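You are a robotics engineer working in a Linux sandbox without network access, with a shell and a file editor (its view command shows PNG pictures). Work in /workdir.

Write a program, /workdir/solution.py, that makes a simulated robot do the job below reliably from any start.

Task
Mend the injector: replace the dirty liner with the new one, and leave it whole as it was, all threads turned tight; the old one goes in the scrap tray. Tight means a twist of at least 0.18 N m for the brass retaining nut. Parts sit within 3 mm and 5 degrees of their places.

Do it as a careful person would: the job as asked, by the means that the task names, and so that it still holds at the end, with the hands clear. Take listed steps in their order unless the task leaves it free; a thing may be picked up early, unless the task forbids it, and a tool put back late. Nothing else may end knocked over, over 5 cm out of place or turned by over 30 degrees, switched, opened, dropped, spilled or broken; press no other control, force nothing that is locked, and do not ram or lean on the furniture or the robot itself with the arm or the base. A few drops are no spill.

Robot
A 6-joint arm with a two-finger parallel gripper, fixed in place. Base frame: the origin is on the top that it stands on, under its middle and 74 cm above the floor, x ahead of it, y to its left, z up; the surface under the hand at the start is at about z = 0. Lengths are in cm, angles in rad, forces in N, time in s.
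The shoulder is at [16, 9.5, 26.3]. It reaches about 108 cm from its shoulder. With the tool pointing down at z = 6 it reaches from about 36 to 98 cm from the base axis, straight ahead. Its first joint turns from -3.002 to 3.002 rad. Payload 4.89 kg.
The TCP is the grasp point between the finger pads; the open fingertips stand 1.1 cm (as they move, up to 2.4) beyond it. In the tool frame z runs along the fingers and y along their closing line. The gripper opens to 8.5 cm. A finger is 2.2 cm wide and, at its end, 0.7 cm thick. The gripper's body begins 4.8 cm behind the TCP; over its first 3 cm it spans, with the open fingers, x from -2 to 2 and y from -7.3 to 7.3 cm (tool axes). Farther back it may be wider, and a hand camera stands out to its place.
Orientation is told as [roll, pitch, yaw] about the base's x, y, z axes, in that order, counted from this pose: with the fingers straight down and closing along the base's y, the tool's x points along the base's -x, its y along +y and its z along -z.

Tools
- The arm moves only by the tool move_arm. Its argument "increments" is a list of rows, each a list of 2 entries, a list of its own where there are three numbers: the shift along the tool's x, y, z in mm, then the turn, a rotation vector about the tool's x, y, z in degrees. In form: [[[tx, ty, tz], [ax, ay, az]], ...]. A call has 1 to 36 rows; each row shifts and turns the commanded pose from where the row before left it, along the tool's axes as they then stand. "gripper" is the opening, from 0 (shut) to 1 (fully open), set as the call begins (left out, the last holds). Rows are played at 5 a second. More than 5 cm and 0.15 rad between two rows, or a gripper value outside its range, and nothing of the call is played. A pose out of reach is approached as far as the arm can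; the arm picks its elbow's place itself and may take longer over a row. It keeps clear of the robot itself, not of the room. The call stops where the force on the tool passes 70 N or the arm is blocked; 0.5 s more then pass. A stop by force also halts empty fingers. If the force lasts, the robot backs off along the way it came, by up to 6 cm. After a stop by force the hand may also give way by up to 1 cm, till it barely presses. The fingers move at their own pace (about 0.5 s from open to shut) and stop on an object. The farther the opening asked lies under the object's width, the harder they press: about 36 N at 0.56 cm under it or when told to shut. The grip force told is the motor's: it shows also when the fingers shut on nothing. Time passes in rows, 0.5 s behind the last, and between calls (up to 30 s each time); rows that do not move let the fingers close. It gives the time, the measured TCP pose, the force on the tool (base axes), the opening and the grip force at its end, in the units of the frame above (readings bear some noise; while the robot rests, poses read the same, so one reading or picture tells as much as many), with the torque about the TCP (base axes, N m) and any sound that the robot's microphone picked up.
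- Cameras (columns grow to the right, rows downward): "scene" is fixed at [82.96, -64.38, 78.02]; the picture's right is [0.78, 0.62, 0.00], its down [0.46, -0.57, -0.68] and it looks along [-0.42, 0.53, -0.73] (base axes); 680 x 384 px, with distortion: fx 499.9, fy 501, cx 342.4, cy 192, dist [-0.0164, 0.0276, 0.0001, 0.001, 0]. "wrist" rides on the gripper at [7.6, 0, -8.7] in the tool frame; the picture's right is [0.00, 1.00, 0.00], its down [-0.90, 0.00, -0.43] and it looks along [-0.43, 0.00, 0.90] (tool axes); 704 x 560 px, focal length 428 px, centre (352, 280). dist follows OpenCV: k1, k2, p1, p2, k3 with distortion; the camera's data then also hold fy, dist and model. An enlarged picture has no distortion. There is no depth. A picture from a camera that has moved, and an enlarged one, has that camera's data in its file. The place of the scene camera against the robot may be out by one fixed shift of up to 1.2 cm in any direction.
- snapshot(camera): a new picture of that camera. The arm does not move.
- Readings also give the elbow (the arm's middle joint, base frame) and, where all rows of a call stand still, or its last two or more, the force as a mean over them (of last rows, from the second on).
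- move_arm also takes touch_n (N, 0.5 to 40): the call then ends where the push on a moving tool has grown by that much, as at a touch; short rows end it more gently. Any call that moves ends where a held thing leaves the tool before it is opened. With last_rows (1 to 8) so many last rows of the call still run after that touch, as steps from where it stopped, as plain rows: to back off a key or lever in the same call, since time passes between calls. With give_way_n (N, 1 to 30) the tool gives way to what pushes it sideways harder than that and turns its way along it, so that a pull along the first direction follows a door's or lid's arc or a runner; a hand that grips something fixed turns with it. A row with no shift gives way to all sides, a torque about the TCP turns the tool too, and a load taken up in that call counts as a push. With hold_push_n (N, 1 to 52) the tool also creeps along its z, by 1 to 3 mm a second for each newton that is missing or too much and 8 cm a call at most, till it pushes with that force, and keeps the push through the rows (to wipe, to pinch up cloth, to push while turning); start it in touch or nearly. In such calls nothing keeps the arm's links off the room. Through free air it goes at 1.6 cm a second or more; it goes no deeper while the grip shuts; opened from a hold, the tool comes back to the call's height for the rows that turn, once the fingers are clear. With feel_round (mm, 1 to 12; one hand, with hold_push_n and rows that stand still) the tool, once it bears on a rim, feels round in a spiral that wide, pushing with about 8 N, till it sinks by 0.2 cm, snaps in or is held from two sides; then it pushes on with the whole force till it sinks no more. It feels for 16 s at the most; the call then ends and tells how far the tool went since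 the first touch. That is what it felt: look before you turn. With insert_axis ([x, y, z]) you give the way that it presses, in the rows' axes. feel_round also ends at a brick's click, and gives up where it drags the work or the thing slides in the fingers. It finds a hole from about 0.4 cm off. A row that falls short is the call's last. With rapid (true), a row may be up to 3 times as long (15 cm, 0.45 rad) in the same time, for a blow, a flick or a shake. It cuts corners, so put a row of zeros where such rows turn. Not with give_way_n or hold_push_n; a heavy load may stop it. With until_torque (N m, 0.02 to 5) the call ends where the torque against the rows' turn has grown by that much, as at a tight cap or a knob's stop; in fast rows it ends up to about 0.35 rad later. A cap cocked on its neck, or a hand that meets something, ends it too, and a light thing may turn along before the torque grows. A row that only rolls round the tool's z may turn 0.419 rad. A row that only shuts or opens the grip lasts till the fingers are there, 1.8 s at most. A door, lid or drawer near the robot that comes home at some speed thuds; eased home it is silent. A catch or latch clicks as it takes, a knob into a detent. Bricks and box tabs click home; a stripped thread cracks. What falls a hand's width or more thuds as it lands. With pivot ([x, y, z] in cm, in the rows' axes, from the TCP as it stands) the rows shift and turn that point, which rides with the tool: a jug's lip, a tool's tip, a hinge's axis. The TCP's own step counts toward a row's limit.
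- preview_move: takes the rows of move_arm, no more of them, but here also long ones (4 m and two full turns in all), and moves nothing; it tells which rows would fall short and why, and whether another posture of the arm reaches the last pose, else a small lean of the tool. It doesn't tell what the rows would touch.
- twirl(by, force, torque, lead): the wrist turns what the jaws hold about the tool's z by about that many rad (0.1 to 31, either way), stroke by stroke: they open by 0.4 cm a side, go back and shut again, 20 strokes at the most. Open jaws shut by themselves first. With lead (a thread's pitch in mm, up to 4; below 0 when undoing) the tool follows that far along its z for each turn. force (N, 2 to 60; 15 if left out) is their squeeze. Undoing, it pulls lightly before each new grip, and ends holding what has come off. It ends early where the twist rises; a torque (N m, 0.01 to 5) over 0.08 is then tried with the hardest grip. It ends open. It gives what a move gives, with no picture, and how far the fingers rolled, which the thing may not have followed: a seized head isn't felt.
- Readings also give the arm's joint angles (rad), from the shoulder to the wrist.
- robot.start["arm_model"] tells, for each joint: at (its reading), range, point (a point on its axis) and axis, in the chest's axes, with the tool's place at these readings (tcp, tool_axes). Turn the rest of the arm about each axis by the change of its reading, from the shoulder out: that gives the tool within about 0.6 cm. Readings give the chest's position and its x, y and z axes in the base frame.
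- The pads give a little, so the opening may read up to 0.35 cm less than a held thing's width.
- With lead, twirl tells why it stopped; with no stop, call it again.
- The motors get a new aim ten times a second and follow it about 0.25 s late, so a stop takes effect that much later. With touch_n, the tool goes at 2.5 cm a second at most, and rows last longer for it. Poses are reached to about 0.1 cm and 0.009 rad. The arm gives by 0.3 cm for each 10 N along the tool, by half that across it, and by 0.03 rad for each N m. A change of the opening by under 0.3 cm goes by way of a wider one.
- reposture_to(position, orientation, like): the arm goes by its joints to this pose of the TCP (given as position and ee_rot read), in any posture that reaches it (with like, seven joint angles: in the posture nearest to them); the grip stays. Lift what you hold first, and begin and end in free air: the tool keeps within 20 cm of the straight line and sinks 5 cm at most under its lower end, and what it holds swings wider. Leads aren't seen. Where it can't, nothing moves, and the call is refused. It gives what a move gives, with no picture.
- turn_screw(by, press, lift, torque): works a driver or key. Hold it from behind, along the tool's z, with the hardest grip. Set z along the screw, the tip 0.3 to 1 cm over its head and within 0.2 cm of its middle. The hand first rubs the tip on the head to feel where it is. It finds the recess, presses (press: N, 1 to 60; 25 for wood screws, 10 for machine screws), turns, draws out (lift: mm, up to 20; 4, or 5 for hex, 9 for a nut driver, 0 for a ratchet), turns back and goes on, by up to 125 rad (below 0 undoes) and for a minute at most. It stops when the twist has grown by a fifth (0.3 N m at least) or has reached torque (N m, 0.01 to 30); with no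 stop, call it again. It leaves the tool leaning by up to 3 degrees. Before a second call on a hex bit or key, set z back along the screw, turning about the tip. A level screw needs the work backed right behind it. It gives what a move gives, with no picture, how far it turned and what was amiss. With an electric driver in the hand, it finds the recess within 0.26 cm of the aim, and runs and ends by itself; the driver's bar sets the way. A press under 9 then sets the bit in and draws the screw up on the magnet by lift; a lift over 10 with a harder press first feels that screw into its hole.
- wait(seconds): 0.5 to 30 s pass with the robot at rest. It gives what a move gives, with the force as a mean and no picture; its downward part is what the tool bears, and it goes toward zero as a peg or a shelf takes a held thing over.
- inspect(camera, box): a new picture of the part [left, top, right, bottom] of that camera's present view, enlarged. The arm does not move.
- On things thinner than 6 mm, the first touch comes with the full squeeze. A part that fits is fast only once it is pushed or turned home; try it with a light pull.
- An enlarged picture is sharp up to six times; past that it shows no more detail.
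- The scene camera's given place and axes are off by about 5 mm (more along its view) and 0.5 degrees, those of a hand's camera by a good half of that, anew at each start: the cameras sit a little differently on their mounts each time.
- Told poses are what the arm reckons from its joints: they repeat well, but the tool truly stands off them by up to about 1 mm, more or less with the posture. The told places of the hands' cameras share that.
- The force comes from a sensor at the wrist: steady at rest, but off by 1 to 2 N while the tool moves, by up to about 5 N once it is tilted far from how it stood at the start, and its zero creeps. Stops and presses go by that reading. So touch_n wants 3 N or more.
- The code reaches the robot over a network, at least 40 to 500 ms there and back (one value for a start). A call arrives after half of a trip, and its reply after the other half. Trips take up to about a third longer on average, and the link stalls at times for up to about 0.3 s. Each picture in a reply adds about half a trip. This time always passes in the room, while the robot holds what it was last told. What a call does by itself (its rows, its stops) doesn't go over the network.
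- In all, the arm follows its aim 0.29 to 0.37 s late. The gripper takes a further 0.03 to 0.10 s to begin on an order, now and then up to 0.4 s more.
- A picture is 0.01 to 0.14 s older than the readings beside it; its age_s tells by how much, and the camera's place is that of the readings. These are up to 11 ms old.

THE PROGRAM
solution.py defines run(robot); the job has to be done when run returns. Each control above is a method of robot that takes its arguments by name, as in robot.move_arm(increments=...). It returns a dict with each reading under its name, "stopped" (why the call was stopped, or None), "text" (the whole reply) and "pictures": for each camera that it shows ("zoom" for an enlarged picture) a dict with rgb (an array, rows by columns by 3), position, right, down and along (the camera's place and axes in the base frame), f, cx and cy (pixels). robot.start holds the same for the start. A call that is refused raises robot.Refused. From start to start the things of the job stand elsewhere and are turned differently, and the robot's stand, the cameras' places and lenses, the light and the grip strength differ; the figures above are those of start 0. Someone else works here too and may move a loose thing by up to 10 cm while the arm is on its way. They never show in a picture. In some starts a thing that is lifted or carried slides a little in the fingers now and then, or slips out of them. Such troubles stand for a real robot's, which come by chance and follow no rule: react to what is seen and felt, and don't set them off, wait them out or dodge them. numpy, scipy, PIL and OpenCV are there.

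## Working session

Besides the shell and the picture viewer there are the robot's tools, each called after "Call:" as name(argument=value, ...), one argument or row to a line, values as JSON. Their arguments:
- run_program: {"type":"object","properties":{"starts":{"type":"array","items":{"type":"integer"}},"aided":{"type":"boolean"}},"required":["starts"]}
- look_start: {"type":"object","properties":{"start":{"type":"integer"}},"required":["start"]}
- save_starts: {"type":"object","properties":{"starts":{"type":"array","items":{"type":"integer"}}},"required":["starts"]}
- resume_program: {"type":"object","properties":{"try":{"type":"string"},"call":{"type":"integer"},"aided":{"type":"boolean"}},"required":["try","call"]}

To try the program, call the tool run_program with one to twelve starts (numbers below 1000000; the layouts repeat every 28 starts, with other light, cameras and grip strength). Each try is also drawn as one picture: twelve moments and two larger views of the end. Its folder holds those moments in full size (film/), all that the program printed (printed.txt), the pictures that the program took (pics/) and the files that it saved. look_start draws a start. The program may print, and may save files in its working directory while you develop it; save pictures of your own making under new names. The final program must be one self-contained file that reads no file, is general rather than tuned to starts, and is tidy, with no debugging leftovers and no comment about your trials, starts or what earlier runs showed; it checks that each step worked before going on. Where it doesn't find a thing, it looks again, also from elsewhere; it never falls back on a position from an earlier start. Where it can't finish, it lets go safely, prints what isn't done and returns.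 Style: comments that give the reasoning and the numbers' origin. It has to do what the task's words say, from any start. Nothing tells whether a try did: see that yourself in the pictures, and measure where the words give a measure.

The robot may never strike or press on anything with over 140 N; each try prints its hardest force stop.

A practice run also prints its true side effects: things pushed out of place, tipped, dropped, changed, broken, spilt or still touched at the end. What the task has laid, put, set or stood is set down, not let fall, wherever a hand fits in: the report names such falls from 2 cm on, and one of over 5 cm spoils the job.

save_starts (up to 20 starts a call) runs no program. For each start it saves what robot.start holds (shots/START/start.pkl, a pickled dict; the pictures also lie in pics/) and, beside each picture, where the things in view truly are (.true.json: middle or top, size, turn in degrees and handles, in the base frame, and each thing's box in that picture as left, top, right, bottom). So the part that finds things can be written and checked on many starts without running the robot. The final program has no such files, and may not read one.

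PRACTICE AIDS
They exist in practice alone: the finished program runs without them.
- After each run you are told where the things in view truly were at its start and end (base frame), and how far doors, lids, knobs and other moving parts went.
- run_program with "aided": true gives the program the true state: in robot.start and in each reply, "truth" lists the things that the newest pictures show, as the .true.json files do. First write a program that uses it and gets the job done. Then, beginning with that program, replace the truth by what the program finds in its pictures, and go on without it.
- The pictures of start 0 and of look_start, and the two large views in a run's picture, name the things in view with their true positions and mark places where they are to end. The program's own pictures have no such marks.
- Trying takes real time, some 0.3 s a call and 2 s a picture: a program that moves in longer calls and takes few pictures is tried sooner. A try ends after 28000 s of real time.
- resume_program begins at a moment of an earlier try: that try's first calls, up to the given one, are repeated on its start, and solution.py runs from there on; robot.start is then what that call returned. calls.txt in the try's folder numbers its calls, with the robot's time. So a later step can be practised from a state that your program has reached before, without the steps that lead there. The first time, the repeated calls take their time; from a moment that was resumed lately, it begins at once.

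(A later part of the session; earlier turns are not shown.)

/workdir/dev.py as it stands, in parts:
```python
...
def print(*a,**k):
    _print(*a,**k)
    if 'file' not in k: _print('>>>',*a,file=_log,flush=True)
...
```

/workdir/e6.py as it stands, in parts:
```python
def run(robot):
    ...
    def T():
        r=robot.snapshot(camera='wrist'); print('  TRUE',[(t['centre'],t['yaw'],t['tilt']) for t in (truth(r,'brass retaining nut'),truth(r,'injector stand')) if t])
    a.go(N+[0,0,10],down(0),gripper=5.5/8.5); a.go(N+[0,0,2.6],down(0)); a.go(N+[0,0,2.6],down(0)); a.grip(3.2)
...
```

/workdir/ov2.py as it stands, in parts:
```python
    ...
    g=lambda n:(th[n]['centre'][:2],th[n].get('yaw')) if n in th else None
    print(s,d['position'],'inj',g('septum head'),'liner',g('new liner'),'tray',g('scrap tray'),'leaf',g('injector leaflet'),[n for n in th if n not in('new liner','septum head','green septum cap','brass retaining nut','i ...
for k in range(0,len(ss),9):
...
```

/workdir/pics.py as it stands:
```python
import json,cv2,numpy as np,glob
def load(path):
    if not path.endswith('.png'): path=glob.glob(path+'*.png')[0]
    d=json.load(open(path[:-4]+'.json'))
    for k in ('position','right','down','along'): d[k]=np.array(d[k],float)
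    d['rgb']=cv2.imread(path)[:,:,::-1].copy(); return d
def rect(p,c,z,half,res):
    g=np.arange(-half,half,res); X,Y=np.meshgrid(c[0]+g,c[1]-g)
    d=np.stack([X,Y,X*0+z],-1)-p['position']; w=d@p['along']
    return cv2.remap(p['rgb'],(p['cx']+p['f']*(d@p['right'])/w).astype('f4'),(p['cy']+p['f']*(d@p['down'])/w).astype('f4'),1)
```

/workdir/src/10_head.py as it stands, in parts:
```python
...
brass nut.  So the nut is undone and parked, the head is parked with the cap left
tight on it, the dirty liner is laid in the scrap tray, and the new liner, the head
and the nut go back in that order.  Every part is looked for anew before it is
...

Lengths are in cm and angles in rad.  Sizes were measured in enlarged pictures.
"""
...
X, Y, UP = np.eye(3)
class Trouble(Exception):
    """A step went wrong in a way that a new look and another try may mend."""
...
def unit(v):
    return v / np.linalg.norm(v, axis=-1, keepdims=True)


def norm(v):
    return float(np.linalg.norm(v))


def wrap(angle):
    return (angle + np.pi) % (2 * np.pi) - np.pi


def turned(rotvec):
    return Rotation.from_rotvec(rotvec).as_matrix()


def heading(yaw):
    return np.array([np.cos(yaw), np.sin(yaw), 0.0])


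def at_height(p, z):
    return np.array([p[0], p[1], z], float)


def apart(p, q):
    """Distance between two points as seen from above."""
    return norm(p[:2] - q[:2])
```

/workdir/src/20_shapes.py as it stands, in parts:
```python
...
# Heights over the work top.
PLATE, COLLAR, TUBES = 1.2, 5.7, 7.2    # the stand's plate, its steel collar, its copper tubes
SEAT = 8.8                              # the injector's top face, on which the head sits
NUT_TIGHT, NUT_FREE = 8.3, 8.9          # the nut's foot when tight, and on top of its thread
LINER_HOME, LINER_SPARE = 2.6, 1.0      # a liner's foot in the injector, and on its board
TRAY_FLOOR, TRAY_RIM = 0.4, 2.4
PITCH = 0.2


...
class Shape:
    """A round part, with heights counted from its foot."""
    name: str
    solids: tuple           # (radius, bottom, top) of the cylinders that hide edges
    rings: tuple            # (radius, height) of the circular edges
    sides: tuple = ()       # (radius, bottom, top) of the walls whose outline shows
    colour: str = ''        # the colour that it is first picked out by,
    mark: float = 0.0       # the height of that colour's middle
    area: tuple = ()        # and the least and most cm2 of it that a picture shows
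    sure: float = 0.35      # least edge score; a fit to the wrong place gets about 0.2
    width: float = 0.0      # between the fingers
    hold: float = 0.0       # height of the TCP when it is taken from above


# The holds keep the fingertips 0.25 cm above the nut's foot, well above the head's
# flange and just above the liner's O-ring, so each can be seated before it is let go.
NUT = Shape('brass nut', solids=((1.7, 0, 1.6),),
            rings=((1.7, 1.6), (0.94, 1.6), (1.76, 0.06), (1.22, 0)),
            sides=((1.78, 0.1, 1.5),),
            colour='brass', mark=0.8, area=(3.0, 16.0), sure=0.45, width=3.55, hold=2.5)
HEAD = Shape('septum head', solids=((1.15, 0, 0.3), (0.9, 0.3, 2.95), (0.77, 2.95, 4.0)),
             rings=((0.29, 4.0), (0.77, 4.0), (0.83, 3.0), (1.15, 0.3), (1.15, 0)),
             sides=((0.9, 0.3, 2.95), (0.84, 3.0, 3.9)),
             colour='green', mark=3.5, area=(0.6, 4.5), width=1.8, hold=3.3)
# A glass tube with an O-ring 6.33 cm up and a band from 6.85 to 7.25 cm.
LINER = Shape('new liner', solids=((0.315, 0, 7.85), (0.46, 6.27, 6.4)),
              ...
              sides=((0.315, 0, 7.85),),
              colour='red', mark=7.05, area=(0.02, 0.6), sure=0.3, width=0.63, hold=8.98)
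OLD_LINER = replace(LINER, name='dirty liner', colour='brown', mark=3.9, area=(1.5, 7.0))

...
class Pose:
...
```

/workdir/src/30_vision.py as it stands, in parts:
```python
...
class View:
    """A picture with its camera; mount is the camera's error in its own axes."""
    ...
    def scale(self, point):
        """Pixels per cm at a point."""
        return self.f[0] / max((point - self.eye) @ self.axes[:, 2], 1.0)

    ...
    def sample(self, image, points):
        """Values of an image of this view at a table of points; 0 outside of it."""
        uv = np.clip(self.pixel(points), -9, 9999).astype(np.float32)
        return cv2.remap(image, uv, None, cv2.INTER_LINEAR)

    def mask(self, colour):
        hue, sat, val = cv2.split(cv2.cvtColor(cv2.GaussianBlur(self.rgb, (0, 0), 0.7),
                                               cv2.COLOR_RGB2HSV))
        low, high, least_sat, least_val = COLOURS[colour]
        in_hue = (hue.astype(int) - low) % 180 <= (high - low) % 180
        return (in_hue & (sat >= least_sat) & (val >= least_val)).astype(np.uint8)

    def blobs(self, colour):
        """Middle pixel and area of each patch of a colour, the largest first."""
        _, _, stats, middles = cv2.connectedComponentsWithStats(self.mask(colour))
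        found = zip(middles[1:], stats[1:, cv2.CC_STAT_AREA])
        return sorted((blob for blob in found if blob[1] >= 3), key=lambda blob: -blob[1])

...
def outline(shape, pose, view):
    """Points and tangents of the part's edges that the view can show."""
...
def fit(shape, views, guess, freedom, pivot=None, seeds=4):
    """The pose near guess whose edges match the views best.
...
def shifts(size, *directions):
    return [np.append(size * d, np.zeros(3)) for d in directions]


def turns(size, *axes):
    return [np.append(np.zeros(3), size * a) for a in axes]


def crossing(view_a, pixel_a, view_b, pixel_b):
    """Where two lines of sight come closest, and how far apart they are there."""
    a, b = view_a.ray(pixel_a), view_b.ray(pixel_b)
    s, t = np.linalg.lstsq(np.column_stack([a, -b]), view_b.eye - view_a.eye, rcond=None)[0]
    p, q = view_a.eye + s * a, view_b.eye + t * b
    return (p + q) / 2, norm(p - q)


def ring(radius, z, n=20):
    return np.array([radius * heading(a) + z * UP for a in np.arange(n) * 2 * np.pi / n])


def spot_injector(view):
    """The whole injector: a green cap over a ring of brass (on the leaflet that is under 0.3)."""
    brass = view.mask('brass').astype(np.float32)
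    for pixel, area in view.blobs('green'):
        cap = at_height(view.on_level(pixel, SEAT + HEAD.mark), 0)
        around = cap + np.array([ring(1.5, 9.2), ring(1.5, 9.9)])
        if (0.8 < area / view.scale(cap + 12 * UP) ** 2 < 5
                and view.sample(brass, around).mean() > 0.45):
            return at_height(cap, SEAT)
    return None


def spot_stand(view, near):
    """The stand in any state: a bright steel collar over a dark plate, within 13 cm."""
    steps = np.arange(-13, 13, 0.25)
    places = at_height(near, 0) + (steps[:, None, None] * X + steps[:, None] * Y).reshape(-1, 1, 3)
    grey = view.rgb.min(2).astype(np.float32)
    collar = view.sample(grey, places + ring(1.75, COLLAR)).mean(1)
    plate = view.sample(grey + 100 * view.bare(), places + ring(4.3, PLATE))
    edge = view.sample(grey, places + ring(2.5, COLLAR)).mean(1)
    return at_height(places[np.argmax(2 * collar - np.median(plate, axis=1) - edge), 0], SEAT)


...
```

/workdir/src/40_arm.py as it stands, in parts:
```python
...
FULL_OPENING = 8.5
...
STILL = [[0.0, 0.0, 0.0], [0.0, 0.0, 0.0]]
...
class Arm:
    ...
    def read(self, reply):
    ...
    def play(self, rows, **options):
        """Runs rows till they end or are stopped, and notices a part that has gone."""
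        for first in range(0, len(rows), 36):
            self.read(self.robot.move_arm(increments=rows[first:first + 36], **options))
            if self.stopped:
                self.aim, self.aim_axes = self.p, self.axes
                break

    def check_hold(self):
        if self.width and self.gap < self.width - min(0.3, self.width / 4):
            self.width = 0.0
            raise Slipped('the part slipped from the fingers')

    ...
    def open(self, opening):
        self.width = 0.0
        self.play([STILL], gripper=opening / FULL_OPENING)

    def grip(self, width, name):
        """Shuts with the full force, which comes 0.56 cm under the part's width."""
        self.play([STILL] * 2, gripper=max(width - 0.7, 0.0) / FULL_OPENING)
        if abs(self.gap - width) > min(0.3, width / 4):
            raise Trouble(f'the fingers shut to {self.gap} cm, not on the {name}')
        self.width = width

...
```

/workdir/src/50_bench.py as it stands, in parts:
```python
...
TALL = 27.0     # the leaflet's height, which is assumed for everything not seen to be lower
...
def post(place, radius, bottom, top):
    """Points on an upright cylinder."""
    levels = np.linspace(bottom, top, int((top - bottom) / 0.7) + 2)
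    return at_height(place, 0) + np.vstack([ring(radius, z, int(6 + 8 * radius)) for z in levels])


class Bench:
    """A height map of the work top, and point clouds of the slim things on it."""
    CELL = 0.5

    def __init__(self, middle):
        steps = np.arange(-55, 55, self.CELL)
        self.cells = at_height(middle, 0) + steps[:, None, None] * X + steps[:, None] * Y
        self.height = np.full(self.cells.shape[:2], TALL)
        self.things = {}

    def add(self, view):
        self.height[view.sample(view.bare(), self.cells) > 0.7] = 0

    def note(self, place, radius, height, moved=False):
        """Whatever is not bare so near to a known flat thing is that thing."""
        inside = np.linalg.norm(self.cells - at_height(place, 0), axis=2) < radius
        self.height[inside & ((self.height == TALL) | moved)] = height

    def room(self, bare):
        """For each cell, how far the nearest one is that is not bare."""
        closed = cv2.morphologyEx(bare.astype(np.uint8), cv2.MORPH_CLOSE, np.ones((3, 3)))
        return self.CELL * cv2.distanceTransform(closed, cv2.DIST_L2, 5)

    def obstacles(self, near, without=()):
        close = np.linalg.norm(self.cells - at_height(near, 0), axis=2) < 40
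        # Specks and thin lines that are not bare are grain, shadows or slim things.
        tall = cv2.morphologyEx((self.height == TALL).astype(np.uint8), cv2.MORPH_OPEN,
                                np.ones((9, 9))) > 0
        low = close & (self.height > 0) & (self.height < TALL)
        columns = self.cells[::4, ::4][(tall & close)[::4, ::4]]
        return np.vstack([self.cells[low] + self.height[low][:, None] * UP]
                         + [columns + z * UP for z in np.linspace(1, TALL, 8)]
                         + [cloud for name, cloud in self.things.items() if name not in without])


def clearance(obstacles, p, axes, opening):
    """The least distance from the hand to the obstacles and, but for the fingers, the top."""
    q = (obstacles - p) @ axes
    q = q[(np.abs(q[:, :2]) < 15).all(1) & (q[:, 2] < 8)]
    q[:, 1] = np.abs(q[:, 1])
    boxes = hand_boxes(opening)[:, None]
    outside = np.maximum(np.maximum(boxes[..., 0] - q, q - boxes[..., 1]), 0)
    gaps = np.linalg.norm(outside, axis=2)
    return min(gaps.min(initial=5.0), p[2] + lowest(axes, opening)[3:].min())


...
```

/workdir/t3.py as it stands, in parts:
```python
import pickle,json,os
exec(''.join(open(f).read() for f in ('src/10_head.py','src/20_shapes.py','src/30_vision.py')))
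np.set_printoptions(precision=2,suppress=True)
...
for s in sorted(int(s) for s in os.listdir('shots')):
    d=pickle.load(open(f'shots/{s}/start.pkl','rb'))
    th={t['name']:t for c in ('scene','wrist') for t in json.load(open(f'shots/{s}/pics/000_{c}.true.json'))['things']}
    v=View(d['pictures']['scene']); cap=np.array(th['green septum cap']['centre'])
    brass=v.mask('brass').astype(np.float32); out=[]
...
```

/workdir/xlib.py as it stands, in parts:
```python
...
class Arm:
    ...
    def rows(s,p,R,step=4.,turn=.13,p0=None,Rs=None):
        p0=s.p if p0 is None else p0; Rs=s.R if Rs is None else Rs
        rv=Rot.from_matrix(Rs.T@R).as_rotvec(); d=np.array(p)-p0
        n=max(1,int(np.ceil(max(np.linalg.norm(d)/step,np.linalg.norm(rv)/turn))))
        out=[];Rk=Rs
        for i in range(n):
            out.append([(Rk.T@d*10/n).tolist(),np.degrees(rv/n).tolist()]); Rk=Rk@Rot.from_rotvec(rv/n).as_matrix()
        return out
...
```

```bash
cd /workdir && cp -r src src_v1 && python3 - <<'E'
import re
# ---- shapes
s=open('src/20_shapes.py').read()
s=s.replace('''PLATE, COLLAR, TUBES = 1.2, 5.7, 7.2    # the stand's plate, its steel collar, its copper tubes
''','''COLLAR, TUBES, SOCKET = 5.7, 7.3, 4.4   # the stand's steel collar and copper tubes; the board's post
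''')
s=s.replace('''TRAY_FLOOR, TRAY_RIM = 0.4, 2.4
PITCH = 0.2
''','''PITCH = 0.2                             # of the nut's thread


@dataclass(frozen=True)
class Slab:
    """A flat, oblong thing on the work top."""
    name: str
    length: float
    width: float
    height: float
    floor: float            # height at which things rest on it

    def outside(self, offsets, yaw):
        """How far points, counted from its middle, lie outside of its outline."""
        return np.maximum(np.abs(offsets @ heading(yaw)) - self.length / 2,
                          np.abs(offsets @ heading(yaw + np.pi / 2)) - self.width / 2)


STAND = Slab('stand', 13.0, 10.0, 1.2, 1.2)
BOARD = Slab('liner board', 11.0, 8.0, 1.0, 1.0)
TRAY = Slab('scrap tray', 14.0, 10.0, 2.4, 0.4)
FITTINGS = np.array([[4.4, 2.55, 0.0], [-4.4, 2.55, 0.0]])     # the tubes' feet on the stand
''')
s=s.replace('''    hold: float = 0.0       # height of the TCP when it is taken from above
''','''    hold: float = 0.0       # height of the TCP when it is taken from above
    waist: float = 0.0      # height of the pads' corner when it is taken lying
    entry: float = 0.0      # height over the work top at which its foot is clear of the injector
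    home: float = 0.0       # and at which it comes to rest there

    @property
    def length(self):
        return max(z for _, z in self.rings)

    @property
    def opening(self):
        """Of the fingers round it: 0.8 cm of room on each side."""
        return self.width + 1.6
''')
s=s.replace("sure=0.45, width=3.55, hold=2.5)","sure=0.45,\n            width=3.55, hold=2.5, waist=1.65, entry=SEAT + 4.0, home=NUT_FREE)")
s=s.replace("area=(0.6, 4.5), width=1.8, hold=3.3)","area=(0.6, 4.5),\n             width=1.8, hold=3.3, waist=2.2, entry=LINER_HOME + 7.85, home=SEAT)")
s=s.replace("sure=0.3, width=0.63, hold=8.98)","sure=0.3,\n              width=0.63, hold=8.98, waist=7.3, entry=SEAT, home=LINER_HOME)")
open('src/20_shapes.py','w').write(s)

# ---- vision
s=open('src/30_vision.py').read()
i=s.index('def spot_stand(')
s=s[:i]+'''def spot_slab(view, slab, near):
    """Middle and yaw of a slab: its colour just inside the outline, bare top just outside."""
    cells = grid(at_height(near, 0.7 * slab.height), 39.0, 0.3)
    bare, yellow = view.bare(), view.mask('yellow').astype(np.float32)
    own = view.sample(yellow if slab is TRAY else (1 - bare) * (1 - yellow), cells)
    bare = view.sample(bare, cells)
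    best, found = 0.7, None     # the other grey slab gets 0.6 at the most
    for yaw in np.radians(np.arange(0, 180, 5)):
        out = slab.outside(grid(0 * X, 9.6, 0.3), yaw)
        inner, outer = np.abs(out + 0.6) < 0.4, np.abs(out - 0.85) < 0.4
        score = (cv2.filter2D(own, -1, inner / inner.sum(), borderType=cv2.BORDER_CONSTANT)
                 * cv2.filter2D(bare, -1, outer / outer.sum(), borderType=cv2.BORDER_CONSTANT))
        if score.max() > best:
            best, found = score.max(), (at_height(cells.reshape(-1, 3)[score.argmax()], 0), yaw)
    if found and slab is STAND:
        # The brass fittings tell which way round it stands.
        middle, yaw = found
        brass = view.mask('brass').astype(np.float32)
        sides = [view.sample(brass, middle + (FITTINGS @ turned(-a * UP))[:, None] + ring(0.4, 1.9))
                 for a in (yaw, yaw + np.pi)]
        found = middle, yaw + np.pi * (sides[1].sum() > sides[0].sum())
    return found


def candidates(shape, view_a, view_b):
    """Places where patches of a part's colour and size in two views are the same thing."""
    places = []
    patches_b = view_b.blobs(shape.colour)[:40]
    for pixel_a, area_a in view_a.blobs(shape.colour)[:40]:
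        for pixel_b, area_b in patches_b:
            place, miss = crossing(view_a, pixel_a, view_b, pixel_b)
            sizes = area_a / view_a.scale(place) ** 2, area_b / view_b.scale(place) ** 2
            if (miss < 0.7 and -1.0 < place[2] < 16
                    and all(shape.area[0] < size < shape.area[1] for size in sizes)):
                places.append(place)
    return places


def any_pose(shape, views, mark):
    """The best fit among standing, upside down and lying in any direction."""
    axes = [UP, -UP] + [heading(a) for a in np.arange(16) * np.pi / 8]
    fits = []
    for axis in axes:
        side = unit(np.cross(axis, UP if axis[2] == 0 else X))
        freedom = shifts(0.15, X, Y) + shifts(0.3, UP) + turns(0.1, side, np.cross(axis, side))
        fits.append(fit(shape, views, Pose(mark - shape.mark * axis, axis), freedom, seeds=1))
    return max(fits, key=lambda pose: pose.score)


'''
s=s.replace('''def ring(radius, z, n=20):
    return np.array([radius * heading(a) + z * UP for a in np.arange(n) * 2 * np.pi / n])


''','')
open('src/30_vision.py','w').write(s)
s=open('src/10_head.py').read()
s=s.rstrip('\n')+'''


def ring(radius, z, n=20):
    return np.array([radius * heading(a) + z * UP for a in np.arange(n) * 2 * np.pi / n])


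def grid(middle, half, step):
    """A level table of points round a middle."""
    steps = step * np.arange(-round(half / step), round(half / step) + 1)
    return middle + steps[:, None, None] * X + steps[:, None] * Y


'''
open('src/10_head.py','w').write(s)

# ---- arm
s=open('src/40_arm.py').read()
s=s.replace('''        if self.width and self.gap < self.width - min(0.3, self.width / 4):
''','''        if self.width and self.gap < 0.25 + max(self.width - 0.7, 0.0):
''')
s=s.replace('''        self.play([STILL] * 2, gripper=max(width - 0.7, 0.0) / FULL_OPENING)
        if abs(self.gap - width) > min(0.3, width / 4):
            raise Trouble(f'the fingers shut to {self.gap} cm, not on the {name}')
''','''        before = self.gap
        self.play([STILL] * 2, gripper=max(width - 0.7, 0.0) / FULL_OPENING)
        shut = self.gap
        if abs(shut - width) > min(0.3, width / 4):
            self.open(before)
            raise Trouble(f'the fingers shut to {shut} cm, not on the {name}')
''')
s=s.replace('''            self.read(self.robot.move_arm(increments=rows[first:first + 36], **options))
''','''            self.read(self.robot.move_arm(increments=rows[first:first + 36], **options))
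''')
s=s.replace('"""Runs rows till they end or are stopped, and notices a part that has gone."""','"""Runs rows till they end or are stopped."""')
open('src/40_arm.py','w').write(s)

# ---- bench
s=open('src/50_bench.py').read()
i=s.index('class Bench:'); j=s.index('def clearance(')
s=s[:i]+'''class Bench:
    """Point clouds of the known things, and a map of where unknown ones stand."""
    CELL = 0.5

    def __init__(self, middle):
        self.cells = grid(at_height(middle, 0), 55.0, self.CELL)
        self.unseen = np.ones(self.cells.shape[:2], bool)
        self.slabs = {}         # middle and yaw of each
        self.clouds = {}        # by name

    def add(self, view):
        self.unseen &= view.sample(view.bare(), self.cells) < 0.7

    def note_slab(self, slab, middle, yaw):
        self.slabs[slab] = middle, yaw
        self.unseen &= slab.outside(self.cells - middle, yaw) > 2.5     # with its shadow
        points = grid(0 * X, 7.0, 0.5).reshape(-1, 3)
        out = slab.outside(points, 0.0)
        points[:, 2] = np.where(out > -0.4, slab.height, slab.floor)
        parts = [points[out <= 0]]
        if slab is BOARD:
            parts.append(post(0 * X, 1.4, slab.height, SOCKET))
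        if slab is STAND:
            parts += [post(foot, 0.7, slab.height, 2.2) for foot in FITTINGS]
            # A hand can't come down under a tube, so each counts as a wall.
            parts += [post(s * foot, 0.2, slab.height, TUBES)
                      for foot in FITTINGS for s in np.linspace(0.3, 1, 6)]
            parts.append(post(0 * X, 2.1, slab.height, COLLAR))
            self.clouds['injector'] = post(middle, 1.2, COLLAR, SEAT)
        self.clouds[slab.name] = middle + np.vstack(parts) @ turned(-yaw * UP)

    def note_part(self, shape, pose):
        frame = Rotation.align_vectors([pose.axis], [UP])[0].as_matrix()
        body = post(0 * X, shape.solids[0][0], 0, shape.length)
        self.clouds[shape.name] = pose.foot + body @ frame.T

    def support(self, place):
        """The height at which a thing rests at this place."""
        return max([slab.floor for slab, (middle, yaw) in self.slabs.items()
                    if slab.outside(place - middle, yaw) < 0], default=0.0)

    def tall(self):
        """The cells of unknown things.  Specks and thin lines are grain or shadows."""
        return cv2.morphologyEx(self.unseen.astype(np.uint8), cv2.MORPH_OPEN, np.ones((9, 9))) > 0

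    def room(self, free):
        """For each cell, how far the nearest one is that is not free."""
        closed = cv2.morphologyEx(free.astype(np.uint8), cv2.MORPH_CLOSE, np.ones((3, 3)))
        return self.CELL * cv2.distanceTransform(closed, cv2.DIST_L2, 5)

    def obstacles(self, near, without=(), floor=0.0):
        close = np.linalg.norm(self.cells - at_height(near, 0), axis=2) < 40
        columns = self.cells[::4, ::4][(self.tall() & close)[::4, ::4]]
        points = np.vstack([columns + z * UP for z in np.linspace(1, TALL, 8)]
                           + [cloud for name, cloud in self.clouds.items() if name not in without])
        return points[points[:, 2] > floor + 0.05]


'''+s[j:]
open('src/50_bench.py','w').write(s)
E
cat > t4.py <<'E'
import pickle,json,os,time,sys,glob
src=''.join(open(f).read() for f in ('src/10_head.py','src/20_shapes.py','src/30_vision.py'))
exec(src.replace("best, found = 0.7, None ","global best; best, found = 0.1, None "))
from pics import load
np.set_printoptions(precision=2,suppress=True)
S={'injector stand':STAND,'liner board':BOARD,'scrap tray':TRAY}
res={}
for s in sorted(int(s) for s in os.listdir('shots')):
    d=pickle.load(open(f'shots/{s}/start.pkl','rb'))
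    th={t['name']:t for c in ('scene','wrist') for t in json.load(open(f'shots/{s}/pics/000_{c}.true.json'))['things']}
    cap=np.array(th['green septum cap']['centre']); 
    tru={STAND:cap,BOARD:np.array(th['new liner']['centre']) if 'new liner' in th else None,TRAY:np.array(th['scrap tray']['centre']) if 'scrap tray' in th else None}
    for c in ('scene','wrist'):
        v=View(d['pictures'][c])
        for sl in S.values():
            r=spot_slab(v,sl,cap)
            if r is None or tru[sl] is None: continue
            ok=apart(r[0],tru[sl])<4
            res.setdefault((c,sl.name,ok),[]).append(round(float(best),2))
            if sl is STAND and ok and best>.7 and abs(wrap(r[1]-np.radians(th['green septum cap']['yaw'])))>.2: print(s,c,'yaw',np.degrees(r[1]),th['green septum cap']['yaw'])
for k in sorted(res): print(k,sorted(res[k]))
E
python3 t4.py
```

```text
12 wrist yaw 95.0 -180.0
('scene', 'liner board', True) [0.74, 0.86, 0.89, 0.9, 0.91, 0.91, 0.92, 0.92, 0.95, 0.95, 0.95, 0.95, 0.96, 0.96, 0.96, 0.96, 0.96, 0.97, 0.97, 0.97, 0.97, 0.97, 0.97, 0.97, 0.98, 0.98, 0.99, 0.99, 0.99, 1.0, 1.0, 1.0, 1.0, 1.0, 1.0, 1.0]
('scene', 'scrap tray', False) [0.35, 0.45]
('scene', 'scrap tray', True) [0.42, 0.42, 0.43, 0.44, 0.44, 0.45, 0.45, 0.46, 0.47, 0.49, 0.49, 0.51, 0.51, 0.52, 0.56, 0.57, 0.58, 0.62, 0.67, 0.7]
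('scene', 'stand', True) [0.7, 0.72, 0.72, 0.73, 0.75, 0.76, 0.77, 0.79, 0.79, 0.79, 0.79, 0.8, 0.81, 0.81, 0.81, 0.81, 0.81, 0.82, 0.82, 0.83, 0.83, 0.83, 0.83, 0.83, 0.84, 0.84, 0.84, 0.84, 0.85, 0.85, 0.85, 0.85, 0.86, 0.87, 0.88, 0.88]
('wrist', 'liner board', False) [0.25, 0.53, 0.58, 0.58, 0.6, 0.64, 0.65, 0.67, 0.71, 0.73, 0.73]
('wrist', 'liner board', True) [0.7, 0.71, 0.72, 0.73, 0.73, 0.75, 0.76, 0.78, 0.8, 0.84, 0.86, 0.92, 0.96, 0.97, 0.97, 0.97, 0.97, 0.98, 0.98, 1.0, 1.0, 1.0, 1.0, 1.0, 1.0]
('wrist', 'scrap tray', False) [0.1, 0.11, 0.11, 0.16, 0.2, 0.21, 0.22, 0.23]
('wrist', 'scrap tray', True) [0.31, 0.42, 0.7, 0.7, 0.73, 0.73, 0.77, 0.87, 0.88, 0.89, 0.9, 0.9]
('wrist', 'stand', False) [0.25, 0.53, 0.53, 0.56, 0.56]
('wrist', 'stand', True) [0.52, 0.55, 0.58, 0.58, 0.61, 0.62, 0.64, 0.66, 0.73, 0.74, 0.76, 0.76, 0.76, 0.78, 0.8, 0.81, 0.82, 0.82, 0.83, 0.85, 0.86, 0.87, 0.89, 0.9, 0.92, 0.92, 0.95, 0.98, 0.98, 1.0, 1.0]
```

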